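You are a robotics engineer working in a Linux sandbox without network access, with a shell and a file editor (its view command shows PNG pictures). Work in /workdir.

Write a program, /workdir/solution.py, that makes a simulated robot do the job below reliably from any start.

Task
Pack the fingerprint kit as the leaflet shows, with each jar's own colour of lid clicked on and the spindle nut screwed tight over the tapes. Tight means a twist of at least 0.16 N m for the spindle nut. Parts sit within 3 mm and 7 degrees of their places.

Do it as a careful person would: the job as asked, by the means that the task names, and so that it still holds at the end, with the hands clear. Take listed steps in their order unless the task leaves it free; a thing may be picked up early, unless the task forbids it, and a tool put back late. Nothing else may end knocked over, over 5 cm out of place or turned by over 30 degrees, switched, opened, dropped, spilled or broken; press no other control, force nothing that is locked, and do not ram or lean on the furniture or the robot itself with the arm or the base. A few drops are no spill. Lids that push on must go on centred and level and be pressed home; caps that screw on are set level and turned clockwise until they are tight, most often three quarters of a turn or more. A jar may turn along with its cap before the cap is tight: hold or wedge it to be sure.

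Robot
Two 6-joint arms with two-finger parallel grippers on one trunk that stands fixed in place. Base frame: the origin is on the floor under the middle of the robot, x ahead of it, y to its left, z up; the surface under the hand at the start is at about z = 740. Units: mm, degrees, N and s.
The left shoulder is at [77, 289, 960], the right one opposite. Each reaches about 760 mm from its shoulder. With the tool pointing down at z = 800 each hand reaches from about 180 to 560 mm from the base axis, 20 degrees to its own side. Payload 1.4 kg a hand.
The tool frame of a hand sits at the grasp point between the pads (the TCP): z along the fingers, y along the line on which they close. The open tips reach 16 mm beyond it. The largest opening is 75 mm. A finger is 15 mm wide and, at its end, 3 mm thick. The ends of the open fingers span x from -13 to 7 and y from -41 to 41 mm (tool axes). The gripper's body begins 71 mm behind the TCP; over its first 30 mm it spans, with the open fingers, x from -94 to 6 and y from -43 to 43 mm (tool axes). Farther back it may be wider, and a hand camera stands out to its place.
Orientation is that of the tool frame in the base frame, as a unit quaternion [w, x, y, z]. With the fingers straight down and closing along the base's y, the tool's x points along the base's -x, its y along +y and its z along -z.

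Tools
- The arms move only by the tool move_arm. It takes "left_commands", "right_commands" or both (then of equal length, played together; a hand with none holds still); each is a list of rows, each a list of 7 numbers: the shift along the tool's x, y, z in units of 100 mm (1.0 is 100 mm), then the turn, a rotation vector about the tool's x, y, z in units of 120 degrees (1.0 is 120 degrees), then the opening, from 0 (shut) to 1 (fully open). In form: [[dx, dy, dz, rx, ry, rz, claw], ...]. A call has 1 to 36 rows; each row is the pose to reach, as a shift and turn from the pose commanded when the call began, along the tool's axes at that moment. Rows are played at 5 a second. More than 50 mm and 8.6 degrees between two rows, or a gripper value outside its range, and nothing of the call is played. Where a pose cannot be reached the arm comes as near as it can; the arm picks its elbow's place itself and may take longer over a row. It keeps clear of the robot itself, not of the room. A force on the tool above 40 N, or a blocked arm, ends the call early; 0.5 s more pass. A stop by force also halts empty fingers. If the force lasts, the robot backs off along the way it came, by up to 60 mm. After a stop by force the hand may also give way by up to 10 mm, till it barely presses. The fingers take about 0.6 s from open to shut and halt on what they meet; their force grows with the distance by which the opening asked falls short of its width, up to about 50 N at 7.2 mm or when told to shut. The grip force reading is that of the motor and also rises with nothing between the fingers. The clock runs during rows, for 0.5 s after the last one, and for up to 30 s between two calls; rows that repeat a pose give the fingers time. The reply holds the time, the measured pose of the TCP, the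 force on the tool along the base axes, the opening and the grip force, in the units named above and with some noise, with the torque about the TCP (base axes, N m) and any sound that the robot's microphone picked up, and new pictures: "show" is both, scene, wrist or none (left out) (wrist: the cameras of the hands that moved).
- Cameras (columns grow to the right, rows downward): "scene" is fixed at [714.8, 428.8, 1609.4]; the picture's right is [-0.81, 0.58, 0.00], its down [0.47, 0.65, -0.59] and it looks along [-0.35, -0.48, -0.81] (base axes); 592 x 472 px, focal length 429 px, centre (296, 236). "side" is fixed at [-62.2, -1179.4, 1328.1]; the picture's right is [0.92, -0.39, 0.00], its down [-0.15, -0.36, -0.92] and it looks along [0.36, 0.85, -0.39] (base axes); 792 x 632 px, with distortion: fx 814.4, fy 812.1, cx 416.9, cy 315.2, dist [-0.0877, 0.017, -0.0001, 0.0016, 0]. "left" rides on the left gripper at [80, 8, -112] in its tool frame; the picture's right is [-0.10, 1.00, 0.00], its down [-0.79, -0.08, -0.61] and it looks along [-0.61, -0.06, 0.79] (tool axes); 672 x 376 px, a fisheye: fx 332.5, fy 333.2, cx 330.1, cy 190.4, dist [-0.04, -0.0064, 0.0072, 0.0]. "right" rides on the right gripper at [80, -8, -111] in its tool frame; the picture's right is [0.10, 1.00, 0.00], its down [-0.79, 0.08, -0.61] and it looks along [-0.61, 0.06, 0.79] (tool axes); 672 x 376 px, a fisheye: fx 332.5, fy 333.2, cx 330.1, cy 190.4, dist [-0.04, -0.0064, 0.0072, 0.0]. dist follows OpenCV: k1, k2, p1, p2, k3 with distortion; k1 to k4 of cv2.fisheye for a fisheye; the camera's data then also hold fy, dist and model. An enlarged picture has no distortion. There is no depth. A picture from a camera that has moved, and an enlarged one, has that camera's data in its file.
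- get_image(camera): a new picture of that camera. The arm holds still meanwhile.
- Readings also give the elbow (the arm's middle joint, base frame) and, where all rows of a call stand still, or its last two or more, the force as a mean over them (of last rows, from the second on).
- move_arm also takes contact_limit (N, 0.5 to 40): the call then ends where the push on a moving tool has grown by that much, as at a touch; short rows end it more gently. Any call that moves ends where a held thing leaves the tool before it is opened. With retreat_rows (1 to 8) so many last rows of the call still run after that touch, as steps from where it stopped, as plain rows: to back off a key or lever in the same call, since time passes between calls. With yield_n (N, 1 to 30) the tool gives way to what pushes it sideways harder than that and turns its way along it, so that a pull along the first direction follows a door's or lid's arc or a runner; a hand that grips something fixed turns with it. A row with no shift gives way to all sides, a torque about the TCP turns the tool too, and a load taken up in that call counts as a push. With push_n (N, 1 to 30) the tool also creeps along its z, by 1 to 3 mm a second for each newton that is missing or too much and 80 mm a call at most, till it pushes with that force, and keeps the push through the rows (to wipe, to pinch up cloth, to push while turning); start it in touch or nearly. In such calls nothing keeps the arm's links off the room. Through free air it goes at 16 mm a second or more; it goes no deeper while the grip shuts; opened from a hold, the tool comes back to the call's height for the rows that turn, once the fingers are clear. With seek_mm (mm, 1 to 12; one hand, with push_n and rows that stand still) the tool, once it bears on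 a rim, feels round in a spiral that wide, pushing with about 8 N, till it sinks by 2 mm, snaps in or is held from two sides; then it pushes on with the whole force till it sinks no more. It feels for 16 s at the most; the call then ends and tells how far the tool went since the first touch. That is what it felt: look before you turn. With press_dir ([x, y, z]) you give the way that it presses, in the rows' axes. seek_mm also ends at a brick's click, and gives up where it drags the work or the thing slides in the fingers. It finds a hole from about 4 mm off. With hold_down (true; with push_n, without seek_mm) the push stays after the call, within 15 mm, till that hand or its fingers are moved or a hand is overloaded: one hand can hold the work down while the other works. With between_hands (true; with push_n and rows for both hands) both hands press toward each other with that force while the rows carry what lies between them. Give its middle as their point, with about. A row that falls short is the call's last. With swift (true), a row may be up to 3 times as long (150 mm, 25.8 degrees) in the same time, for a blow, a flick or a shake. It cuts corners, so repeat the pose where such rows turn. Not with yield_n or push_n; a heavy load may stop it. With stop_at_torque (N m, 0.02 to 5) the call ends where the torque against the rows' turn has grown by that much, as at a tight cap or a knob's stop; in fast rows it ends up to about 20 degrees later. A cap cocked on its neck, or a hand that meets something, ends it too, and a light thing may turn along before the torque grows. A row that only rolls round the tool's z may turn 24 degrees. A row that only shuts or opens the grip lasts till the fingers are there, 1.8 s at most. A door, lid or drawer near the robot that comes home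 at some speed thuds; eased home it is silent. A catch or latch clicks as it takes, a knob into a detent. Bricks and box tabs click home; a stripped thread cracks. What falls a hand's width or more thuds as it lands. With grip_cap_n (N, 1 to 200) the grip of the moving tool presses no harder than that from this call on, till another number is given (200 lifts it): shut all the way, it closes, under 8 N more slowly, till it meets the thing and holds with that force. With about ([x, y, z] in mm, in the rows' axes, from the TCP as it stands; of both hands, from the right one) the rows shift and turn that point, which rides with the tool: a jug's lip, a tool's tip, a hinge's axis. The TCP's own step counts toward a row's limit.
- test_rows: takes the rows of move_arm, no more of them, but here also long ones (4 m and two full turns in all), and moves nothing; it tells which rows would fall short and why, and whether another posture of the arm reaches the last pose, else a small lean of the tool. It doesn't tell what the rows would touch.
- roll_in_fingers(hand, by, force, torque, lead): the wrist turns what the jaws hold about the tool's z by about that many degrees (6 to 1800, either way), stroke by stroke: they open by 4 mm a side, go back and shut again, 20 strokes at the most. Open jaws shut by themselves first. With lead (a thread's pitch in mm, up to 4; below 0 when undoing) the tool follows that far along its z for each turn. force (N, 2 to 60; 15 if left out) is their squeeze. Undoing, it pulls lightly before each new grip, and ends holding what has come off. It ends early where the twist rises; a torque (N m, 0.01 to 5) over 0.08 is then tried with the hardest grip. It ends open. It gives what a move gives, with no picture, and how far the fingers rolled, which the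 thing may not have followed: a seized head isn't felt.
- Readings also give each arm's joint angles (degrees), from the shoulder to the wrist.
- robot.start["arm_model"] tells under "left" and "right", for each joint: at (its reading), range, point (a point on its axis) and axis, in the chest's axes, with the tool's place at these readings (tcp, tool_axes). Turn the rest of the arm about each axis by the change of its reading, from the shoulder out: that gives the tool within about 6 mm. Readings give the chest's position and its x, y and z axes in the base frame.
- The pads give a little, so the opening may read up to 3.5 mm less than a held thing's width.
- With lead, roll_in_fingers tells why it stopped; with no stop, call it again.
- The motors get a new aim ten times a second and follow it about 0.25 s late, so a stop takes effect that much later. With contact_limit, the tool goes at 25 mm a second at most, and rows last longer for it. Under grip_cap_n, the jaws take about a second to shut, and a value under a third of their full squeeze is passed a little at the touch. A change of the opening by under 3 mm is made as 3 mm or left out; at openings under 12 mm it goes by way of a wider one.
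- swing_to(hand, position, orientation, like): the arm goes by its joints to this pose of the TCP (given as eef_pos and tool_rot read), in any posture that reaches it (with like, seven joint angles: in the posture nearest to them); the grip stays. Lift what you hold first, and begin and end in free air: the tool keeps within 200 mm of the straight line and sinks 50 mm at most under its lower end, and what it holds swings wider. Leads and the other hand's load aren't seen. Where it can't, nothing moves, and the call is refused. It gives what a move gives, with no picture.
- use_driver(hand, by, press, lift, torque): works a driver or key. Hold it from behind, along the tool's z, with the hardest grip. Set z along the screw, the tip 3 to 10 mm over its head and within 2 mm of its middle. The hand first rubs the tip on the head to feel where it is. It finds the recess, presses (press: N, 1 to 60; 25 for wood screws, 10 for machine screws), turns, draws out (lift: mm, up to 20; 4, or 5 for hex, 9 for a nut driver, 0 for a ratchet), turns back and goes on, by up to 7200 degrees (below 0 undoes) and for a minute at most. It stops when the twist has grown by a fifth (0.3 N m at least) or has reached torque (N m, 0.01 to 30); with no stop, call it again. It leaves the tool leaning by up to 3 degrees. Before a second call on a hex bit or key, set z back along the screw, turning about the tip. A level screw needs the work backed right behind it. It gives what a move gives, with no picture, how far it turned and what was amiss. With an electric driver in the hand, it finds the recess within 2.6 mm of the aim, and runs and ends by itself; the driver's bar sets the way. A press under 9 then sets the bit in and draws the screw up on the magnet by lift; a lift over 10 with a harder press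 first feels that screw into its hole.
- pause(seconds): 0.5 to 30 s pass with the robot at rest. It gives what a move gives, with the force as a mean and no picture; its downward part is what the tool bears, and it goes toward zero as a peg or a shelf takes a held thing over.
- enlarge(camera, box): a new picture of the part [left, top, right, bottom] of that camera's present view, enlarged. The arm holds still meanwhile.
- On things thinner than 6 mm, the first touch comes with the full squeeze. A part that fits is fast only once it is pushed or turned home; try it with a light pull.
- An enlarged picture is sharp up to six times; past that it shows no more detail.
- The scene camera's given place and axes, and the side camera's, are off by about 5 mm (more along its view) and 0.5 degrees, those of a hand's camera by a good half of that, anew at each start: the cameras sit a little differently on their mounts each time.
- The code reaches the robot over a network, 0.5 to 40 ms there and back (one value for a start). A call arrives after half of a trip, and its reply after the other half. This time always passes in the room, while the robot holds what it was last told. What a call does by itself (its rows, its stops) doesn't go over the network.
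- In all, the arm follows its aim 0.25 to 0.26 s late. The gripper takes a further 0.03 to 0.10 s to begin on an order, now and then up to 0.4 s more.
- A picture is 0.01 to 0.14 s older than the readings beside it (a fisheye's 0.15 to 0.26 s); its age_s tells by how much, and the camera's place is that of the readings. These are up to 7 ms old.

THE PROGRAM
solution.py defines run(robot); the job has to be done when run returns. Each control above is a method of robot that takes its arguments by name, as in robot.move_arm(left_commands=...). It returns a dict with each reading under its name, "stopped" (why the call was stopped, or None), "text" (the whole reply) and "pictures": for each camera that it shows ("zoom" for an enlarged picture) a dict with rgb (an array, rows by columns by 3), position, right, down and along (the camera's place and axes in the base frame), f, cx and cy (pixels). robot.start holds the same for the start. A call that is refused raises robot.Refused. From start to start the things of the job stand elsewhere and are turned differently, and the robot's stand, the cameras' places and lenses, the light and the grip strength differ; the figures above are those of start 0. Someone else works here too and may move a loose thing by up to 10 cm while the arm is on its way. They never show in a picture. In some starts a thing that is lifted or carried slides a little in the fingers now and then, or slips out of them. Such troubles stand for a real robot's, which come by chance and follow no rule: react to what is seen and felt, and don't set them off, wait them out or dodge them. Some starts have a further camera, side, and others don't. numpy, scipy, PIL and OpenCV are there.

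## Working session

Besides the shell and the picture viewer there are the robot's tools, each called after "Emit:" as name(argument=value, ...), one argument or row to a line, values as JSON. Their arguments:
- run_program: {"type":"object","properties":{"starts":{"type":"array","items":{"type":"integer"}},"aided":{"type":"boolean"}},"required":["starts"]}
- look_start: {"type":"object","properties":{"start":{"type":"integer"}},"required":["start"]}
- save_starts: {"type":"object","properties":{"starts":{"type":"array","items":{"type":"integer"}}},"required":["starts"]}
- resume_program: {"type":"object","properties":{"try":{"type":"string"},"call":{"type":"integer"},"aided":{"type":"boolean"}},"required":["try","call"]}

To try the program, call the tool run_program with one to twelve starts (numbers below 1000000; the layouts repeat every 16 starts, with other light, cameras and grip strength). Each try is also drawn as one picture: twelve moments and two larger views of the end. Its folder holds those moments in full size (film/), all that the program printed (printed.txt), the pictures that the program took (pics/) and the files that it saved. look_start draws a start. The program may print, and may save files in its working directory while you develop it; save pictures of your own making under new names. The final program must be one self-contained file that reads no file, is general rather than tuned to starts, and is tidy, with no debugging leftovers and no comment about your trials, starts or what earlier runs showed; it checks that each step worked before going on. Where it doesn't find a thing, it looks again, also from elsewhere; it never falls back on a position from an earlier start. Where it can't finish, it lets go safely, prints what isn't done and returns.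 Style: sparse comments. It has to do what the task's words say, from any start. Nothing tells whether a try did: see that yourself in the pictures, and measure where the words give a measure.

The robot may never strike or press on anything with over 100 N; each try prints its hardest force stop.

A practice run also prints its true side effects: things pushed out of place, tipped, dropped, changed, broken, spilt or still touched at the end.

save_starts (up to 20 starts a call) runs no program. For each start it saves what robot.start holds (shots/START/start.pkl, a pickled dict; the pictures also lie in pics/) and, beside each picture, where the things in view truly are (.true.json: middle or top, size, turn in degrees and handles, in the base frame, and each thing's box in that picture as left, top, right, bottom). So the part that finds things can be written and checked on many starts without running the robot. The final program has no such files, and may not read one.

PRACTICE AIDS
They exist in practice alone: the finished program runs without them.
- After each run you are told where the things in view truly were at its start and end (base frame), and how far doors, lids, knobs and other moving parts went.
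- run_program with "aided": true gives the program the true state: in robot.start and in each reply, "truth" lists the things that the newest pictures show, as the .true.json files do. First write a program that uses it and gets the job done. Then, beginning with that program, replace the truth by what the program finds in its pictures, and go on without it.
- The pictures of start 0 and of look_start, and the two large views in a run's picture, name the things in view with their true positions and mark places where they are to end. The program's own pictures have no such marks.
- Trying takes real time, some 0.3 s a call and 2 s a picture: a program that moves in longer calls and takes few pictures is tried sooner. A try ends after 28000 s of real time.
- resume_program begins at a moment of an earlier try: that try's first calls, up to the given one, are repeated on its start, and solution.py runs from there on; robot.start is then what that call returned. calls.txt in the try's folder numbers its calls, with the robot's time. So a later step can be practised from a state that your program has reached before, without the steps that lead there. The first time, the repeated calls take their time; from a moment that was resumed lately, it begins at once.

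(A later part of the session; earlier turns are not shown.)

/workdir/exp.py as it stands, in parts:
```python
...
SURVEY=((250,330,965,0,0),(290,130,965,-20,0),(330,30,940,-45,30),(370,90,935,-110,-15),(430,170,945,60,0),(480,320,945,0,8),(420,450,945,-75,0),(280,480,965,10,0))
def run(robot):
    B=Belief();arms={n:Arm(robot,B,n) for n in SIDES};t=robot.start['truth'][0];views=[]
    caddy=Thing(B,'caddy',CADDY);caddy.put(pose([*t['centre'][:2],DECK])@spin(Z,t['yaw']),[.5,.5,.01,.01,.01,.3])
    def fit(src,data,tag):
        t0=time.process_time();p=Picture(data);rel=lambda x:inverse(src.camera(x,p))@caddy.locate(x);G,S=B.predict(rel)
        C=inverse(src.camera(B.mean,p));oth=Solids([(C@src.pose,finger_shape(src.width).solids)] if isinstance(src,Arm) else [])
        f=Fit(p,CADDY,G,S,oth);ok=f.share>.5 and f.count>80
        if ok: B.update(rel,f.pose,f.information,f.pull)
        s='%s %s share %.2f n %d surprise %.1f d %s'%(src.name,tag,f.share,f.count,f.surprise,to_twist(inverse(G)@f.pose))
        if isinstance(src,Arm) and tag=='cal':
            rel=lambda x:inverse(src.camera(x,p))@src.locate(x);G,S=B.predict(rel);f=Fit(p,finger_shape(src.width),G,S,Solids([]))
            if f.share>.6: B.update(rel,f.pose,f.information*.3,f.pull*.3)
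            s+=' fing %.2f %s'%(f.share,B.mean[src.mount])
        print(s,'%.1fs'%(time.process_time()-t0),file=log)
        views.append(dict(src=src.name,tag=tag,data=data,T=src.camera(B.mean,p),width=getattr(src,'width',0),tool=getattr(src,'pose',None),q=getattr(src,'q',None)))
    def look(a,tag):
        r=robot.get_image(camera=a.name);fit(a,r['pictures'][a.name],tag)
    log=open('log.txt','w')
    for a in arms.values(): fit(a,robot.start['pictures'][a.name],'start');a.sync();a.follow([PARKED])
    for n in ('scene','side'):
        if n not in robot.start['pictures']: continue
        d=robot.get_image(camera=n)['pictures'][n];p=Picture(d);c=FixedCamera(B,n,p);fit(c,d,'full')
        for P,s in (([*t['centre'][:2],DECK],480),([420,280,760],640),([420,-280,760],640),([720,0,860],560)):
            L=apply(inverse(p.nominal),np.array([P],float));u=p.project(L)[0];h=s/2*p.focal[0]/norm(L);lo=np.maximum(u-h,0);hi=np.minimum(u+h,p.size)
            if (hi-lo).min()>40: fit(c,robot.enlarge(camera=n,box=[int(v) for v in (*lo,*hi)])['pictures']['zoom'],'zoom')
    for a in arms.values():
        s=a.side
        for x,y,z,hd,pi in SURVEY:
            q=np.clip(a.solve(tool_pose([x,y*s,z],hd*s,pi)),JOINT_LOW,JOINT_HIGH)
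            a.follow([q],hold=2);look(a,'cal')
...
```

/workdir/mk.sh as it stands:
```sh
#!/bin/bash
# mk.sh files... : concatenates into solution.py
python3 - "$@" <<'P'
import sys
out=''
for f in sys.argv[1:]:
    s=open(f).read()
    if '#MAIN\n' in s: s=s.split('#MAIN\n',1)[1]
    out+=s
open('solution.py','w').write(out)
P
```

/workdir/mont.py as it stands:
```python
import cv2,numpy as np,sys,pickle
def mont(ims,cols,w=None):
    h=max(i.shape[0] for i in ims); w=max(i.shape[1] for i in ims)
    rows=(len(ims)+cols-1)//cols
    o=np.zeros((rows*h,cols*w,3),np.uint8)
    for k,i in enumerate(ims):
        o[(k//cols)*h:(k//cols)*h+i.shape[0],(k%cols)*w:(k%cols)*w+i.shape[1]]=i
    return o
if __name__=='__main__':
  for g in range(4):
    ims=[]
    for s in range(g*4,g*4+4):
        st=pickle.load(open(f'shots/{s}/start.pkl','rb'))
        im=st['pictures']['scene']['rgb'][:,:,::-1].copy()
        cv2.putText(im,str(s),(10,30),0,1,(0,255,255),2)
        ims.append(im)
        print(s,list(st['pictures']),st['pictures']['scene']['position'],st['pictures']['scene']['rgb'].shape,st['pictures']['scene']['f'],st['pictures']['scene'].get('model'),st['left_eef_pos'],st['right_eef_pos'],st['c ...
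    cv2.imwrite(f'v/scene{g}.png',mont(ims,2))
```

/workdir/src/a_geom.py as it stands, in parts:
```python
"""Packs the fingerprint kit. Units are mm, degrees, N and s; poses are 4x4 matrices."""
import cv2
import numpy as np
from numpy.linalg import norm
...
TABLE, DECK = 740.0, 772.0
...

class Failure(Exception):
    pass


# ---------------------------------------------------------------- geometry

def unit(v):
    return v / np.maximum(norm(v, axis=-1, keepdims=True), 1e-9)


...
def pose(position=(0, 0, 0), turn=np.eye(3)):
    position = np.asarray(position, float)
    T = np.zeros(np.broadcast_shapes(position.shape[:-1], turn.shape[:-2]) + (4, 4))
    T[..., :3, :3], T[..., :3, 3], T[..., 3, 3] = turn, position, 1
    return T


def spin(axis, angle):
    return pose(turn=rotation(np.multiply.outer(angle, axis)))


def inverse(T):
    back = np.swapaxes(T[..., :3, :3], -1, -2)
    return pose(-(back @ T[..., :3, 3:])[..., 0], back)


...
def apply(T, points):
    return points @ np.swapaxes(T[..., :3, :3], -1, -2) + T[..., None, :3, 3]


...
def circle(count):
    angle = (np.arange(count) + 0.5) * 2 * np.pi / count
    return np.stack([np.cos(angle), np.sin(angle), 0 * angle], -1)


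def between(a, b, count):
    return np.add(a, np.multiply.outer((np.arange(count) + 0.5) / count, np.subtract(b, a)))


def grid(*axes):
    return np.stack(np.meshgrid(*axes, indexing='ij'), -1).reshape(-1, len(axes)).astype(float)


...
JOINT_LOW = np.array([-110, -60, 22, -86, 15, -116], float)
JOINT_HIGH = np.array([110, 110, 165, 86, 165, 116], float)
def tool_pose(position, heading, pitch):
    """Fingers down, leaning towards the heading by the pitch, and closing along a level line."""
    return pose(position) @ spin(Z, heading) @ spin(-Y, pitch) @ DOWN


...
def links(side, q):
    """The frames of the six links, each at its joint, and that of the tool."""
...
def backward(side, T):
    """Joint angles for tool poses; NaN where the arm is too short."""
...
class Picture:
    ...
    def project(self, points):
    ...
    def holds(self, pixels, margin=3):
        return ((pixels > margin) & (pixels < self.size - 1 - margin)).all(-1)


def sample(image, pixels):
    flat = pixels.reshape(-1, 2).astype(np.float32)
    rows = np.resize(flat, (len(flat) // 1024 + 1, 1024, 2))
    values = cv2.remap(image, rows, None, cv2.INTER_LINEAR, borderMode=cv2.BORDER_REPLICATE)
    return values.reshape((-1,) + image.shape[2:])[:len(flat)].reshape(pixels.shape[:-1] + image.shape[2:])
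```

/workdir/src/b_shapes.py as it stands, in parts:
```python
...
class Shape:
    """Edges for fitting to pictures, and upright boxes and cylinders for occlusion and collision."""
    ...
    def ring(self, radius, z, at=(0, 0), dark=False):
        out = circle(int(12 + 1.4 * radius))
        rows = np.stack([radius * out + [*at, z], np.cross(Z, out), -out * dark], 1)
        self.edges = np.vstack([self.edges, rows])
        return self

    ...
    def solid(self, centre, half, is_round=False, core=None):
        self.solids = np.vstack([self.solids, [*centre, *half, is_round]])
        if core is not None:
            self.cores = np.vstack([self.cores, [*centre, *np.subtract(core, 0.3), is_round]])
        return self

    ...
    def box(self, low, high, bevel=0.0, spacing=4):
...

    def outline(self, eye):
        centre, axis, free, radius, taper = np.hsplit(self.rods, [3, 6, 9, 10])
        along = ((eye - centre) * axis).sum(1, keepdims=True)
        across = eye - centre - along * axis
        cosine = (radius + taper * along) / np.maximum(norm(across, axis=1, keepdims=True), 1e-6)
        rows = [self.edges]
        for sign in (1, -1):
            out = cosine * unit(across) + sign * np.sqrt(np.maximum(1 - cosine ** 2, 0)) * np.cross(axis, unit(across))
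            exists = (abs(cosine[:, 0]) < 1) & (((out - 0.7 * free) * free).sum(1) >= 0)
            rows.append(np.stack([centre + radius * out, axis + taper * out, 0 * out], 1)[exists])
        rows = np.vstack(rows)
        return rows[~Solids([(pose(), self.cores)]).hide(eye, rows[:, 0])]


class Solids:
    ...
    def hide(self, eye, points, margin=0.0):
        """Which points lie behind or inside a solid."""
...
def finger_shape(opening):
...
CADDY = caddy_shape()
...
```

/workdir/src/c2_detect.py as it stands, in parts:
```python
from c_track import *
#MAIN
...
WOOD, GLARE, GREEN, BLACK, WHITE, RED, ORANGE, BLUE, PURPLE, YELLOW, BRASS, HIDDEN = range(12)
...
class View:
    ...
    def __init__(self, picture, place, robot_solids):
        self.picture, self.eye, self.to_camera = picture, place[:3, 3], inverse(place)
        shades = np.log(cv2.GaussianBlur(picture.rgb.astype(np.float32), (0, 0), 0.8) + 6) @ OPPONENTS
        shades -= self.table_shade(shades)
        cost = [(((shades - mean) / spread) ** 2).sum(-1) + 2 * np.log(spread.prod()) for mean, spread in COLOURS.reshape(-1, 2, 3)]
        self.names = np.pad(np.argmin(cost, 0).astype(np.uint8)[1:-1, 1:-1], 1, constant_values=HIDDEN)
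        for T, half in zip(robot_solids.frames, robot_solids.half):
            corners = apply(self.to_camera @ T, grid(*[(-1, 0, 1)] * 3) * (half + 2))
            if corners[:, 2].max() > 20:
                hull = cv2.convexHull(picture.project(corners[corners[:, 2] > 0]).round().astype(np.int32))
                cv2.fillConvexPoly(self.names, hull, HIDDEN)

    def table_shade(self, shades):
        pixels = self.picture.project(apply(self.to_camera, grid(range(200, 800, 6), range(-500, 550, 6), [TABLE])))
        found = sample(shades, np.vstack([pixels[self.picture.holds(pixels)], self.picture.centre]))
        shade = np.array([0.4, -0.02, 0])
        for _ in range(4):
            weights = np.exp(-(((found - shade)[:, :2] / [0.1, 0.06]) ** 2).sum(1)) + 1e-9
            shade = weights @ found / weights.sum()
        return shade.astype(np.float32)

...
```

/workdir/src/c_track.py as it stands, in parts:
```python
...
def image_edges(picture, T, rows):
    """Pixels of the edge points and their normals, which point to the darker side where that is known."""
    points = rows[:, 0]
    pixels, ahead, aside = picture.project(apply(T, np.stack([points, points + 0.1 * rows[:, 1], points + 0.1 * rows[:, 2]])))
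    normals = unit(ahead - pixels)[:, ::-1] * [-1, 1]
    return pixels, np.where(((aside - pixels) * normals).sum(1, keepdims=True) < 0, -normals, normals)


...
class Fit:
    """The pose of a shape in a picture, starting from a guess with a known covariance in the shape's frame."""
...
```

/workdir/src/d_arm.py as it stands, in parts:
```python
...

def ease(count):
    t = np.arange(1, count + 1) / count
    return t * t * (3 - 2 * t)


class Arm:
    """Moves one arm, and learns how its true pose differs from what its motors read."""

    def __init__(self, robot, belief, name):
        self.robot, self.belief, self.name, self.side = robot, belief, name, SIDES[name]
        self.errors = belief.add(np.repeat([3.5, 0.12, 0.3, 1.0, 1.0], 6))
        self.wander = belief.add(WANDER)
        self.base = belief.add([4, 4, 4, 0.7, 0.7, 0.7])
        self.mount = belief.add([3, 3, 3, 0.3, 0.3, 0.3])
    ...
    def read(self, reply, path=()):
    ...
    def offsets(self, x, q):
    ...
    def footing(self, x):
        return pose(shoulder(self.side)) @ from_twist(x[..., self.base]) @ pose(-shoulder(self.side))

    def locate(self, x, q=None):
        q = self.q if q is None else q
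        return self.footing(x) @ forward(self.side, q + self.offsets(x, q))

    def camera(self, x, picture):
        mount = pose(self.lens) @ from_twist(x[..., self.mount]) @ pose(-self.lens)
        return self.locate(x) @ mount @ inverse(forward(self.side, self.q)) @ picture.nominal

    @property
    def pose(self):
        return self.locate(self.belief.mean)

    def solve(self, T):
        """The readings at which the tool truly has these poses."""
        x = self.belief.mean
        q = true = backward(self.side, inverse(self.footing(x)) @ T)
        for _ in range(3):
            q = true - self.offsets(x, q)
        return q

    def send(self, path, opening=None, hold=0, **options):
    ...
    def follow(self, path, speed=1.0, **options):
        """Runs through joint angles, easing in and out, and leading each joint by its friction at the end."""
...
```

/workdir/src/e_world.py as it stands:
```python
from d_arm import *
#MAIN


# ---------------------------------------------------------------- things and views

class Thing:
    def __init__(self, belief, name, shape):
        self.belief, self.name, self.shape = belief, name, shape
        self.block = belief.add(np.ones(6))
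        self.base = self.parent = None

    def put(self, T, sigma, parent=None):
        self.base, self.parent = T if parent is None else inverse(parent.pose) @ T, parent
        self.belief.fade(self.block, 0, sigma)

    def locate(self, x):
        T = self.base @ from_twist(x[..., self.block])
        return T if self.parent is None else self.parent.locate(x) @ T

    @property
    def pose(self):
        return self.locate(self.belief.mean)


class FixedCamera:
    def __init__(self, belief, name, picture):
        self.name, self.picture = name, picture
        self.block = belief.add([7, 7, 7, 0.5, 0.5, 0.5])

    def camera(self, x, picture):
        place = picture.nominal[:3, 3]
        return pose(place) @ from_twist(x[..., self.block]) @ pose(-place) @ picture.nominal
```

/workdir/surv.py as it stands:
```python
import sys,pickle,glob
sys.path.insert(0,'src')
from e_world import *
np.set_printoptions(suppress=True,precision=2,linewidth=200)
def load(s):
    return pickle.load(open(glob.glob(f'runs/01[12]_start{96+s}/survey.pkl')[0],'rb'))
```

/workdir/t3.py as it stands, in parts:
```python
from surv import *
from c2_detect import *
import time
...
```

```bash
cd /workdir && cp exp.py old/exp_survey.py && python3 - <<'E'
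s=open('exp.py').read()
a=s.index("    for a in arms.values():\n        s=a.side")
s=s[:a]+'''    a=arms['right'];hand=[]
    for x,y,z,hd,pi in SURVEY[:4]:
        a.follow([np.clip(a.solve(tool_pose([x,-y,z],-hd,pi)),JOINT_LOW,JOINT_HIGH)],hold=2);look(a,'cal')
    for x,y,z,hd,pi,op in ((330,-330,940,-20,0,75),(330,-330,940,-110,0,75),(330,-330,940,70,0,75),(520,-440,930,-20,50,75),(520,-440,930,-20,50,20),(330,-330,940,25,0,20)):
        a.follow([a.solve(tool_pose([x,y,z],hd,pi))],hold=4,opening=op);look(a,'cal')
        for n,c in cams.items():
            p=c.picture;P=apply(a.pose,np.array([[0,0,-130.]]));L=apply(inverse(p.nominal),P);u=p.project(L)[0];h=190*p.focal[0]/norm(L)
            d=robot.enlarge(camera=n,box=[int(v) for v in (*np.maximum(u-h,0),*np.minimum(u+h,p.size))])['pictures']['zoom']
            hand.append(dict(src=n,data=d,T=c.camera(B.mean,Picture(d)),tool=a.pose,width=a.width,links=[a.footing(B.mean)@T for T in links(-1,a.q+a.offsets(B.mean,a.q))]))
    pickle.dump(dict(views=views,hand=hand),open('hand.pkl','wb'));log.close()
'''
s=s.replace("c=FixedCamera(B,n,p);","c=cams[n]=FixedCamera(B,n,p);").replace("views=[]","views=[];cams={}")
open('exp.py','w').write(s)
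E
./mk.sh src/[a-e]_*.py exp.py
```

```text
(no output)
```

Emit:
run_program(
  starts=[0],
  aided=true,
)

```text
start 0: the program ran to its end; ended at 48 s after 46 calls; force stops 0; side effects: none; picture: runs/013_start0/film.png
truly, at the start (base frame, mm): kit caddy middle [383.0, -36.0, 788.0], turned 5.0 degrees; powder jar middle [244.0, 143.0, 763.0], turned -52.0 degrees; powder jar middle [378.0, 354.0, 763.0], turned -165.0 degrees; powder jar middle [554.0, 276.0, 763.0], turned 99.0 degrees; powder brush middle [454.0, 245.0, 813.0], turned -94.0 degrees; powder brush middle [447.0, 141.0, 813.0], turned -94.0 degrees; magnetic wand middle [451.0, 193.0, 797.0], turned -94.0 degrees; card pack middle [407.0, -379.0, 781.0], turned -120.0 degrees; card pack middle [383.0, -421.0, 781.0], turned -120.0 degrees; ink box middle [431.0, -337.0, 781.0], turned -120.0 degrees; ultraviolet torch middle [553.0, -347.0, 783.0], turned 137.0 degrees; brass loupe middle [547.0, -223.0, 762.0], turned -136.0 degrees; lifting tape roll middle [271.0, -316.0, 752.0], turned 0.0 degrees; lifting tape roll middle [232.0, -424.0, 752.0], turned -110.0 degrees; jar lid middle [370.0, 265.0, 747.0], turned 87.0 degrees; jar lid middle [360.0, 162.0, 747.0], turned -32.0 degrees
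truly, at the end (base frame, mm): kit caddy middle [383.0, -36.0, 788.0], turned 5.0 degrees; powder jar middle [244.0, 143.0, 763.0], turned -52.0 degrees; powder jar middle [378.0, 354.0, 763.0], turned -165.0 degrees; powder jar middle [554.0, 276.0, 763.0], turned 99.0 degrees; powder brush middle [454.0, 245.0, 813.0], turned -94.0 degrees; powder brush middle [447.0, 141.0, 813.0], turned -94.0 degrees; magnetic wand middle [451.0, 193.0, 797.0], turned -94.0 degrees; card pack middle [407.0, -379.0, 781.0], turned -120.0 degrees; card pack middle [383.0, -421.0, 781.0], turned -120.0 degrees; ink box middle [431.0, -337.0, 781.0], turned -120.0 degrees; ultraviolet torch middle [553.0, -347.0, 783.0], turned 137.0 degrees; brass loupe middle [547.0, -223.0, 762.0], turned -136.0 degrees; lifting tape roll middle [271.0, -316.0, 752.0], turned 0.0 degrees; lifting tape roll middle [232.0, -424.0, 752.0], turned -110.0 degrees; jar lid middle [370.0, 265.0, 747.0], turned 87.0 degrees; jar lid middle [360.0, 162.0, 747.0], turned -32.0 degrees
```

```bash
cd /workdir && cat > t6.py <<'E'
from surv import *
from mont import mont
H=pickle.load(open('runs/013_start0/hand.pkl','rb'))['hand']
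# rectify on the tool's x-z or y-z plane, with a 20 mm grid
ims=[]
for h in H:
    p=Picture(h['data']);e=inverse(h['tool'])@h['T'];d=unit(e[:3,3]-[0,0,-110]);print(h['src'],d)
def rect(i,plane,off=0):
    h=H[i];p=Picture(h['data']);u=np.arange(-150,150,.5);w=np.arange(-300,40,.5)
    G=grid(w,u);P=np.c_[G[:,1],0*G[:,0]+off,G[:,0]] if plane=='x' else np.c_[0*G[:,0]+off,G[:,1],G[:,0]]
    im=sample(p.rgb,p.project(apply(inverse(h['T'])@h['tool'],P))).reshape(len(w),len(u),3)[:,:,::-1].copy()
    im=(255*(im/255.)**.6).astype(np.uint8)
    for a in range(-140,150,20):
        for b in range(-300,40,20): cv2.circle(im,(2*(a+150),2*(b+300)),2 if a%100==0 or b%100==0 else 1,(0,255,0) if a and b else (0,0,255),-1)
    return im
cv2.imwrite('v/a.png',mont([rect(1,'x'),rect(7,'x'),rect(9,'x'),rect(3,'y'),rect(5,'y'),rect(6,'y')],3))
E
python3 t6.py
```

```text
scene [-0.1   0.83 -0.55]
side [ 0.08 -0.95 -0.29]
scene [ 0.83  0.1  -0.55]
side [-0.96 -0.08 -0.28]
scene [-0.83 -0.1  -0.55]
side [ 0.96  0.08 -0.28]
scene [-0.42  0.82 -0.38]
side [-0.11 -0.92 -0.38]
scene [-0.43  0.82 -0.38]
side [-0.1  -0.92 -0.39]
scene [-0.66  0.52 -0.54]
side [ 0.73 -0.62 -0.28]
```

View /workdir/v/a.png

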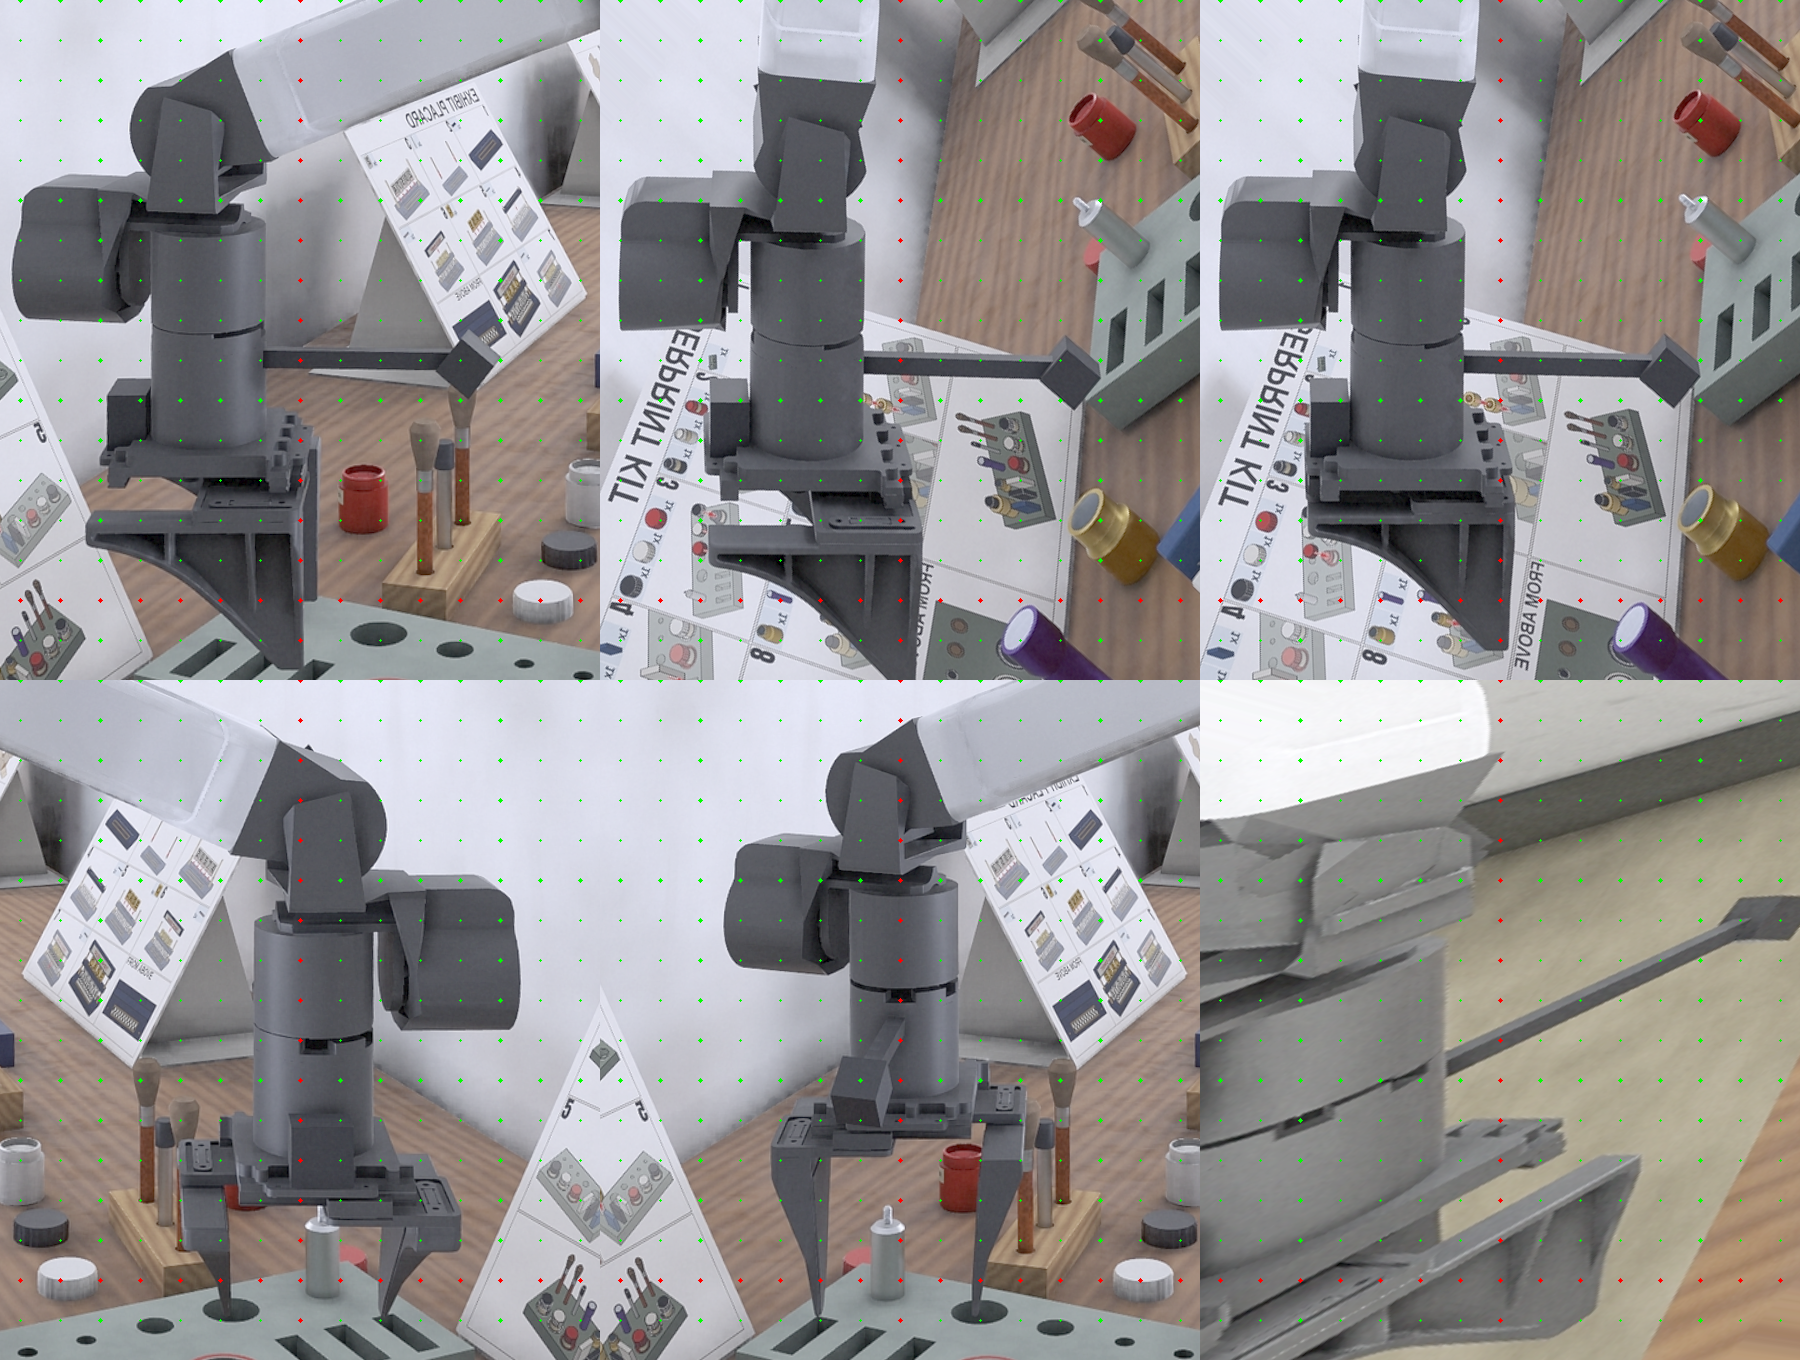

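```bash
cd /workdir && cat > t6.py <<'E'
from surv import *
from mont import mont
ims=[]
for s,src in ((0,'scene'),(0,'side'),(13,'scene'),(13,'side')):
    v=[v for v in load(s)['views'] if v['src']==src][0];p=Picture(v['data']);im=cv2.resize(p.rgb[:,:,::-1],None,fx=2,fy=2,interpolation=cv2.INTER_CUBIC)
    im=(255*(im/255.)**.6).astype(np.uint8)
    sh=Shape().box((-100,-380,900),(130,380,960),spacing=12)
    u=p.project(apply(inverse(v['T']),sh.edges[:,0]))*2+.5
    for x,y in u: cv2.circle(im,(int(x),int(y)),1,(0,255,0),-1)
    c=np.clip((p.project(apply(inverse(v['T']),np.array([[100,0,900.]])))[0]*2).astype(int),[450,350],np.array(im.shape[1::-1])-[450,350])
    ims.append(im[c[1]-350:c[1]+350,c[0]-450:c[0]+450])
cv2.imwrite('v/a.png',mont(ims,2))
E
python3 t6.py
```

```text
(no output)
```

View /workdir/v/a.png

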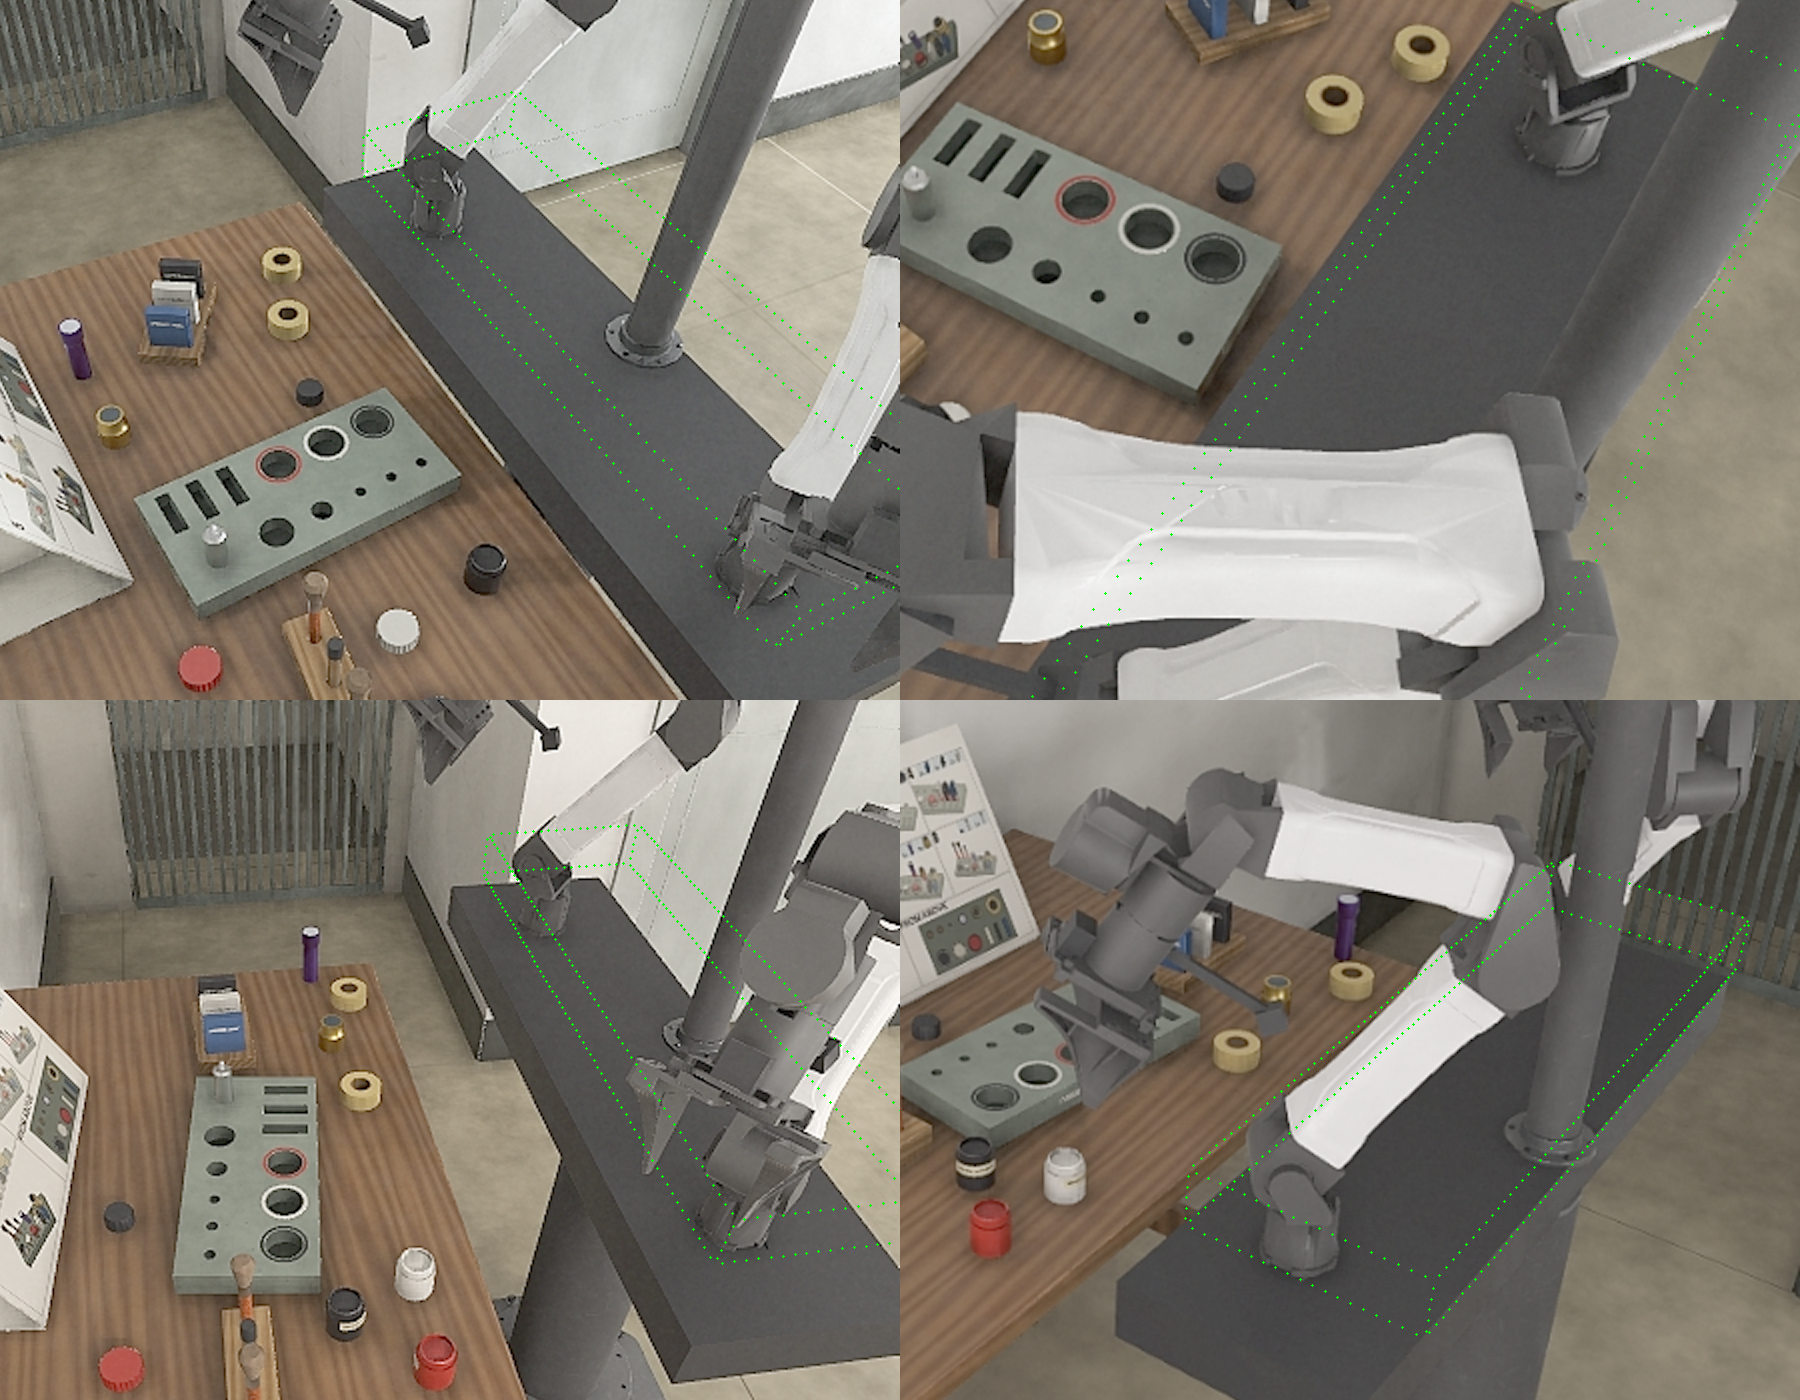

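```bash
cd /workdir && cat > t6.py <<'E'
from surv import *
from scipy.optimize import least_squares
obs={(13,'scene',0,700):[((0,0,0),693,1345),((0,0,1),677,1380),((0,1,0),453,886),((1,1,0),597,878),((0,1,1),447,918)],(13,'side',900,700):[((0,0,0),1117,1277),((0,0,1),1117,1333),((1,0,0),1340,1372),((1,1,0),1735,968)],(0,'scene',0,0):[((0,1,0),327,187),((0,1,1),323,225)]}
L=[]
for (s,src,ox,oy),o in obs.items():
    v=[v for v in load(s)['views'] if v['src']==src][0];p=Picture(v['data'])
    c=np.clip((p.project(apply(inverse(v['T']),np.array([[100,0,900.]])))[0]*2).astype(int),[450,350],p.size*2-[450,350])
    L+=[(p,inverse(v['T']),k,(np.array([x-ox,y-oy])+c-[450,350]-.5)/2) for k,x,y in o]
def res(x): return np.concatenate([p.project(apply(C,np.array([[x[k[0]],x[2+k[1]],x[4+k[2]]]])))[0]-u for p,C,k,u in L])
r=least_squares(res,[130,-100,400,-400,880,830]);print(r.x,r.fun)
E
python3 t6.py
```

```text
[ 161.73  -66.11  435.07 -424.15  866.68  798.69] [ 2.22 -3.09 -0.68  0.06 -0.46 -2.33 -2.39 -3.15  0.09  1.37  0.01 -2.27 -0.92 -0.92  4.46  8.58 -9.8  -0.3  -0.78 -1.87  0.9  -0.42]
```

```bash
cd /workdir && sed -i 's/^def res/L=[l for l in L if l[2][0]==0]\ndef res/' t6.py && python3 t6.py; python3 - <<'E'
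import sys;sys.path.insert(0,'/workdir')
from surv import *
from mont import mont
ims=[]
for s,src,i in ((0,'right',5),(11,'right',5),(6,'right',6),(15,'left',6)):
    v=[v for v in load(s)['views'] if v['src']==src and v['tag']=='cal'][i-2 if i==5 else i];p=Picture(v['data']);im=(255*(p.rgb[:,:,::-1]/255.)**.6).astype(np.uint8)
    sh=Shape().box((-66,-430,810),(160,430,872),spacing=10)
    L=apply(inverse(v['T']),sh.edges[:,0]);u=p.project(L[L[:,2]>0])
    for x,y in u: cv2.circle(im,(int(x),int(y)),1,(0,255,0),-1)
    ims.append(im)
cv2.imwrite('/workdir/v/a.png',mont(ims,2))
E
```

```text
[ 161.3  3934.73  434.76 -425.55  859.15  798.18] [ 1.1  -0.85 -0.62  0.04 -0.72 -0.31  0.09  1.28  0.21  1.06 -0.63 -0.7  -0.9   0.16  0.81 -0.59]
```

View /workdir/v/a.png

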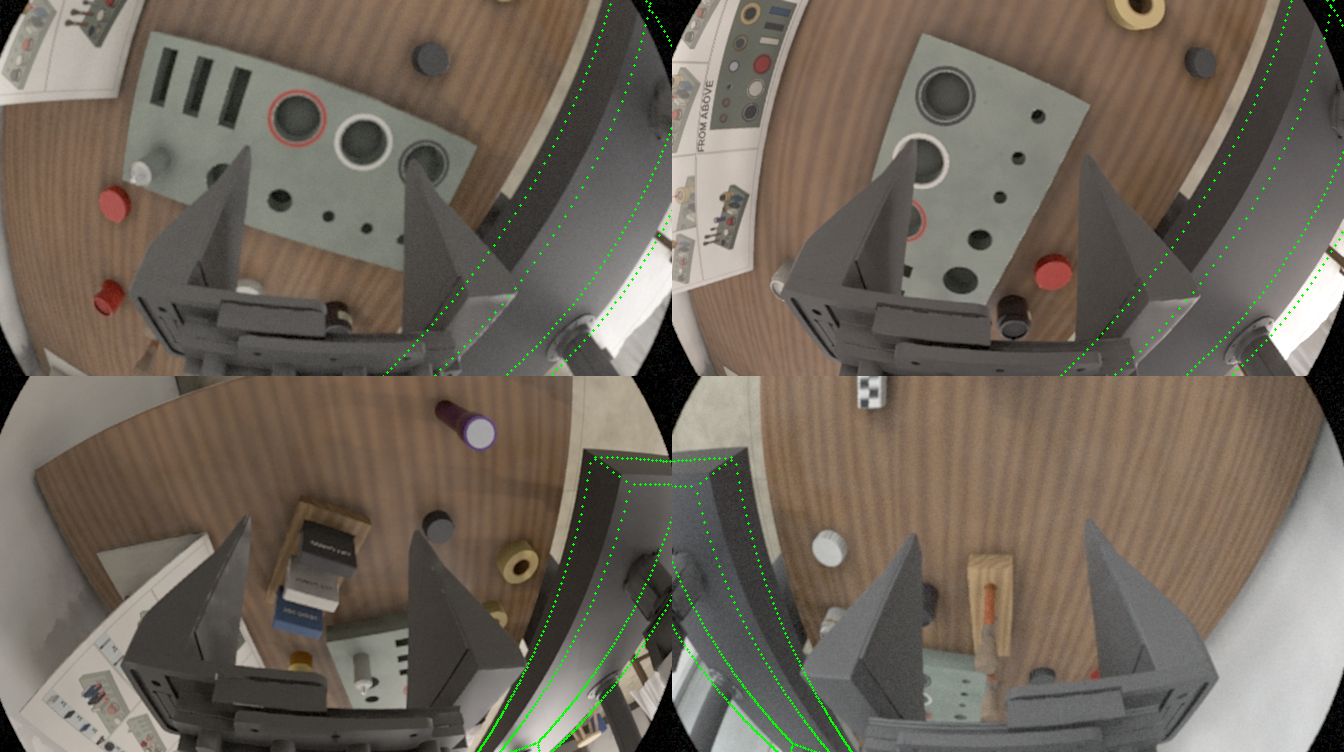

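```bash
cd /workdir
cat > mk.sh <<'E'
#!/bin/bash
# mk.sh [-f] files... : concatenates into solution.py; -f strips the #DBG lines
python3 - "$@" <<'P'
import sys
files=sys.argv[1:];final=files[0]=='-f';out=''
for f in files[final:]:
    s=open(f).read()
    if '#MAIN\n' in s: s=s.split('#MAIN\n',1)[1]
    out+=s
if final: out=''.join(l for l in out.splitlines(True) if '#DBG' not in l)
compile(out,'solution.py','exec')
open('solution.py','w').write(out)
P
E
python3 - <<'E'
s=open('src/a_geom.py').read()
s=s.replace('''import cv2
''','''from collections import namedtuple

import cv2
''')
s=s.replace('''class Failure(Exception):
    pass
''','''class Failure(Exception):
    pass
import time, pickle, os  #DBG
np.set_printoptions(suppress=True, precision=2, linewidth=220)  #DBG
def log(*a):  #DBG
    with open('log.txt', 'a') as f: print(*['%.2f' % v if isinstance(v, (float, np.floating)) else v for v in a], file=f)  #DBG
''')
open('src/a_geom.py','w').write(s)

s=open('src/b_shapes.py').read()
s=s.replace('''    def outline(self, eye):''','''    @property
    def spheres(self):
        return np.vstack([np.pad(self.edges[::3, 0], ((0, 0), (0, 1))), self.rods[::3, [0, 1, 2, 9]]])

    def outline(self, eye):''')
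s+='''LEAFLET = Shape().box((0, -210, 0), (3, 210, 298), spacing=12)
FURNITURE = Shape().solid((500, 0, TABLE - 50), (600, 1500, 50)).solid((40, 0, 830), (120, 430, 30))
FURNITURE.solid((0, 0, 1200), (45, 45, 400), True).solid((60, 300, 920), (50, 50, 70), True).solid((60, -300, 920), (50, 50, 70), True)
'''
open('src/b_shapes.py','w').write(s)

s=open('src/c2_detect.py').read()
a=s.index('        for T, half in zip(robot_solids');b=s.index('    def table_shade')
s=s[:a]+'''        self.cover(robot_solids)

    def cover(self, solids):
        for T, half in zip(solids.frames, solids.half):
            corners = apply(self.to_camera @ T, grid(*[(-1, 0, 1)] * 3) * (half + 2))
            if corners[:, 2].max() > 20:
                hull = cv2.convexHull(self.picture.project(corners[corners[:, 2] > 0]).round().astype(np.int32))
                cv2.fillConvexPoly(self.names, hull, HIDDEN)

'''+s[b:]
open('src/c2_detect.py','w').write(s)

s=open('src/d_arm.py').read()
s=s.replace('from c_track import *','from c2_detect import *')
a=s.index('def ease');b=s.index('class Arm')
s=s[:a-2]+'''FINGER = np.array([  # spheres: x, z, radius
    (5, 14.5, 1.5), (-0.5, 14.5, 1.5), (-6, 10, 2), (5, 8, 2), (-12, 4, 2.3), (4.5, 1, 2.5), (-4, 2, 2.5), (-19, -3, 2.8),
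    (4, -7, 3.2), (-8, -8, 3), (-25, -11, 3.5), (3.5, -15, 4), (-10, -17, 4), (-33, -21, 5), (2, -24, 5.5), (-15, -27, 6),
    (-42, -31, 7), (0, -35, 8), (-20, -38, 8.5), (-55, -42, 8), (-3, -48, 11), (-25, -52, 11), (-48, -52, 10), (-68, -49, 9),
    (-86, -51, 9)])
HAND = np.vstack([grid(range(-84, 0, 20), (-33, -11, 11, 33), [-70], [11]), grid([-44], [0], (-100, -130, -160), [30]),
                  grid(range(0, 70, 15), [0], [-120], [9]), (-85, 0, -95, 18), (85, 0, -115, 18)])
LIMBS = {1: grid([0], [0], range(0, 270, 66), [42]), 2: np.c_[between((0, 0, 30), (245, 0, 60), 5), np.full(5, 36)],
         3: np.array([(0, 0, 0, 38), (50, 0, -74, 38), (78, 0, -74, 34)])}


def moved(T, spheres):
    points = apply(T, spheres[:, :3])
    return np.concatenate([points, np.broadcast_to(spheres[:, 3:], points.shape[:-1] + (1,))], -1)


def limb_spheres(side, q):
    frames = links(side, q)
    return np.concatenate([moved(frames[i], spheres) for i, spheres in LIMBS.items()], -2)


def hand_spheres(side, opening):
    x, z, radius = FINGER.T
    hand = HAND + np.outer(HAND[:, 0] >= 0, [0, 8 * side, 0, 0])
    return np.vstack([np.c_[x, sign * (opening / 2 + radius), z, radius] for sign in (1, -1)] + [hand])


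'''+s[b:]
s=s.replace('''    def solve(self, T):''','''    def solids(self, whole=True):
        """What hides things from a camera; the hand's own sees only the fingers."""
        groups = [(self.pose, finger_shape(self.width).solids)]
        if whole:
            limbs = limb_spheres(self.side, backward(self.side, self.pose))
            spheres = np.vstack([limbs, moved(self.pose, hand_spheres(self.side, 0)[-10:])])
            groups.append((pose(), np.c_[spheres[:, [0, 1, 2, 3, 3, 3]], np.ones(len(spheres))]))
        return groups

    def solve(self, T):''')
open('src/d_arm.py','w').write(s)
E
grep -o '"handles.\{0,200\}' shots/0/pics/*.true.json | head -3; grep -n "stopped\|text" runs/013_start0/calls.txt | head -3; head -8 runs/013_start0/calls.txt | cut -c1-250
```

```text
1 1.5 s swing_to
2 4.4 s move_arm
3 5.7 s swing_to
4 8.2 s move_arm
5 8.2 s get_image
6 8.3 s enlarge
7 8.3 s enlarge
8 8.3 s enlarge
```

```bash
cd /workdir && cat > t6.py <<'E'
from surv import *
# edge strength of the holes' bottoms against depth, summed over all survey views
holes={'well':[(-125,-40,21.75),(-60,-40,21.75),(5,-40,21.75)],'loupe':[(53,42,19.75)],'torch':[(-5,42,12.75)],'brush':[(-140,42,6.75),(-98,42,6.75),(-56,42,6.75)]}
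depths=np.arange(8,32,1.);R={k:np.zeros((2,len(depths))) for k in holes}
for s in range(16):
    d=load(s);t=d['truth'][0];W=pose([*t['centre'][:2],DECK])@spin(Z,t['yaw'])
    for v in d['views']:
        if v['tag']=='start' or v['tag']=='full':continue
        p=Picture(v['data']);C=inverse(v['T']);oth=Solids([(C@v['tool'],finger_shape(v['width']).solids)] if v['tool'] is not None else [])
        f=Fit(p,CADDY,C@W,np.diag([2,2,2,.3,.3,.3])**2,oth)
        if f.share<.75 or f.count<200: continue
        e=inverse(f.pose)[:3,3]
        for k,l in holes.items():
          for x,y,r in l:
            for i,dz in enumerate(depths):
                rows=Shape().ring(r,-dz,(x,y)).edges;P=rows[:,0];top=P+(e-P)*(dz/(e[2]+dz))
                ok=norm(top[:,:2]-[x,y],axis=1)<r-3
                L=apply(f.pose,P);ok&=p.holds(p.project(L))&~oth.hide(np.zeros(3),L,3)
                if ok.sum()<2: continue
                px,n=image_edges(p,f.pose,rows[ok]);a,b=sample(p.linear,np.stack([px-n,px+n])).mean(-1)
                R[k][:,i]+=abs(np.log((a+.01)/(b+.01)).mean())*ok.sum(),ok.sum()
print(depths)
for k,r in R.items():print(k,(100*r[0]/np.maximum(r[1],1)).round(0))
E
python3 t6.py
```

```text
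[ 8.  9. 10. 11. 12. 13. 14. 15. 16. 17. 18. 19. 20. 21. 22. 23. 24. 25. 26. 27. 28. 29. 30. 31.]
well [20. 19. 19. 19. 20. 20. 20. 21. 21. 22. 23. 26. 32. 37. 42. 42. 38. 32. 27. 24. 24. 23. 22. 21.]
loupe [20. 19. 20. 20. 22. 22. 22. 23. 23. 24. 26. 31. 37. 44. 47. 46. 41. 33. 27. 25. 23. 23. 23. 23.]
torch [27. 29. 33. 36. 37. 36. 33. 31. 31. 31. 33. 39. 52. 65. 72. 73. 68. 56. 46. 45. 36. 38. 28. 32.]
brush [ 53.  45.  40.  35.  31.  27.  26.  25.  26.  34.  45.  58.  72.  85. 102. 114. 115. 114. 106.  97.  87.  83.  72.  63.]
```

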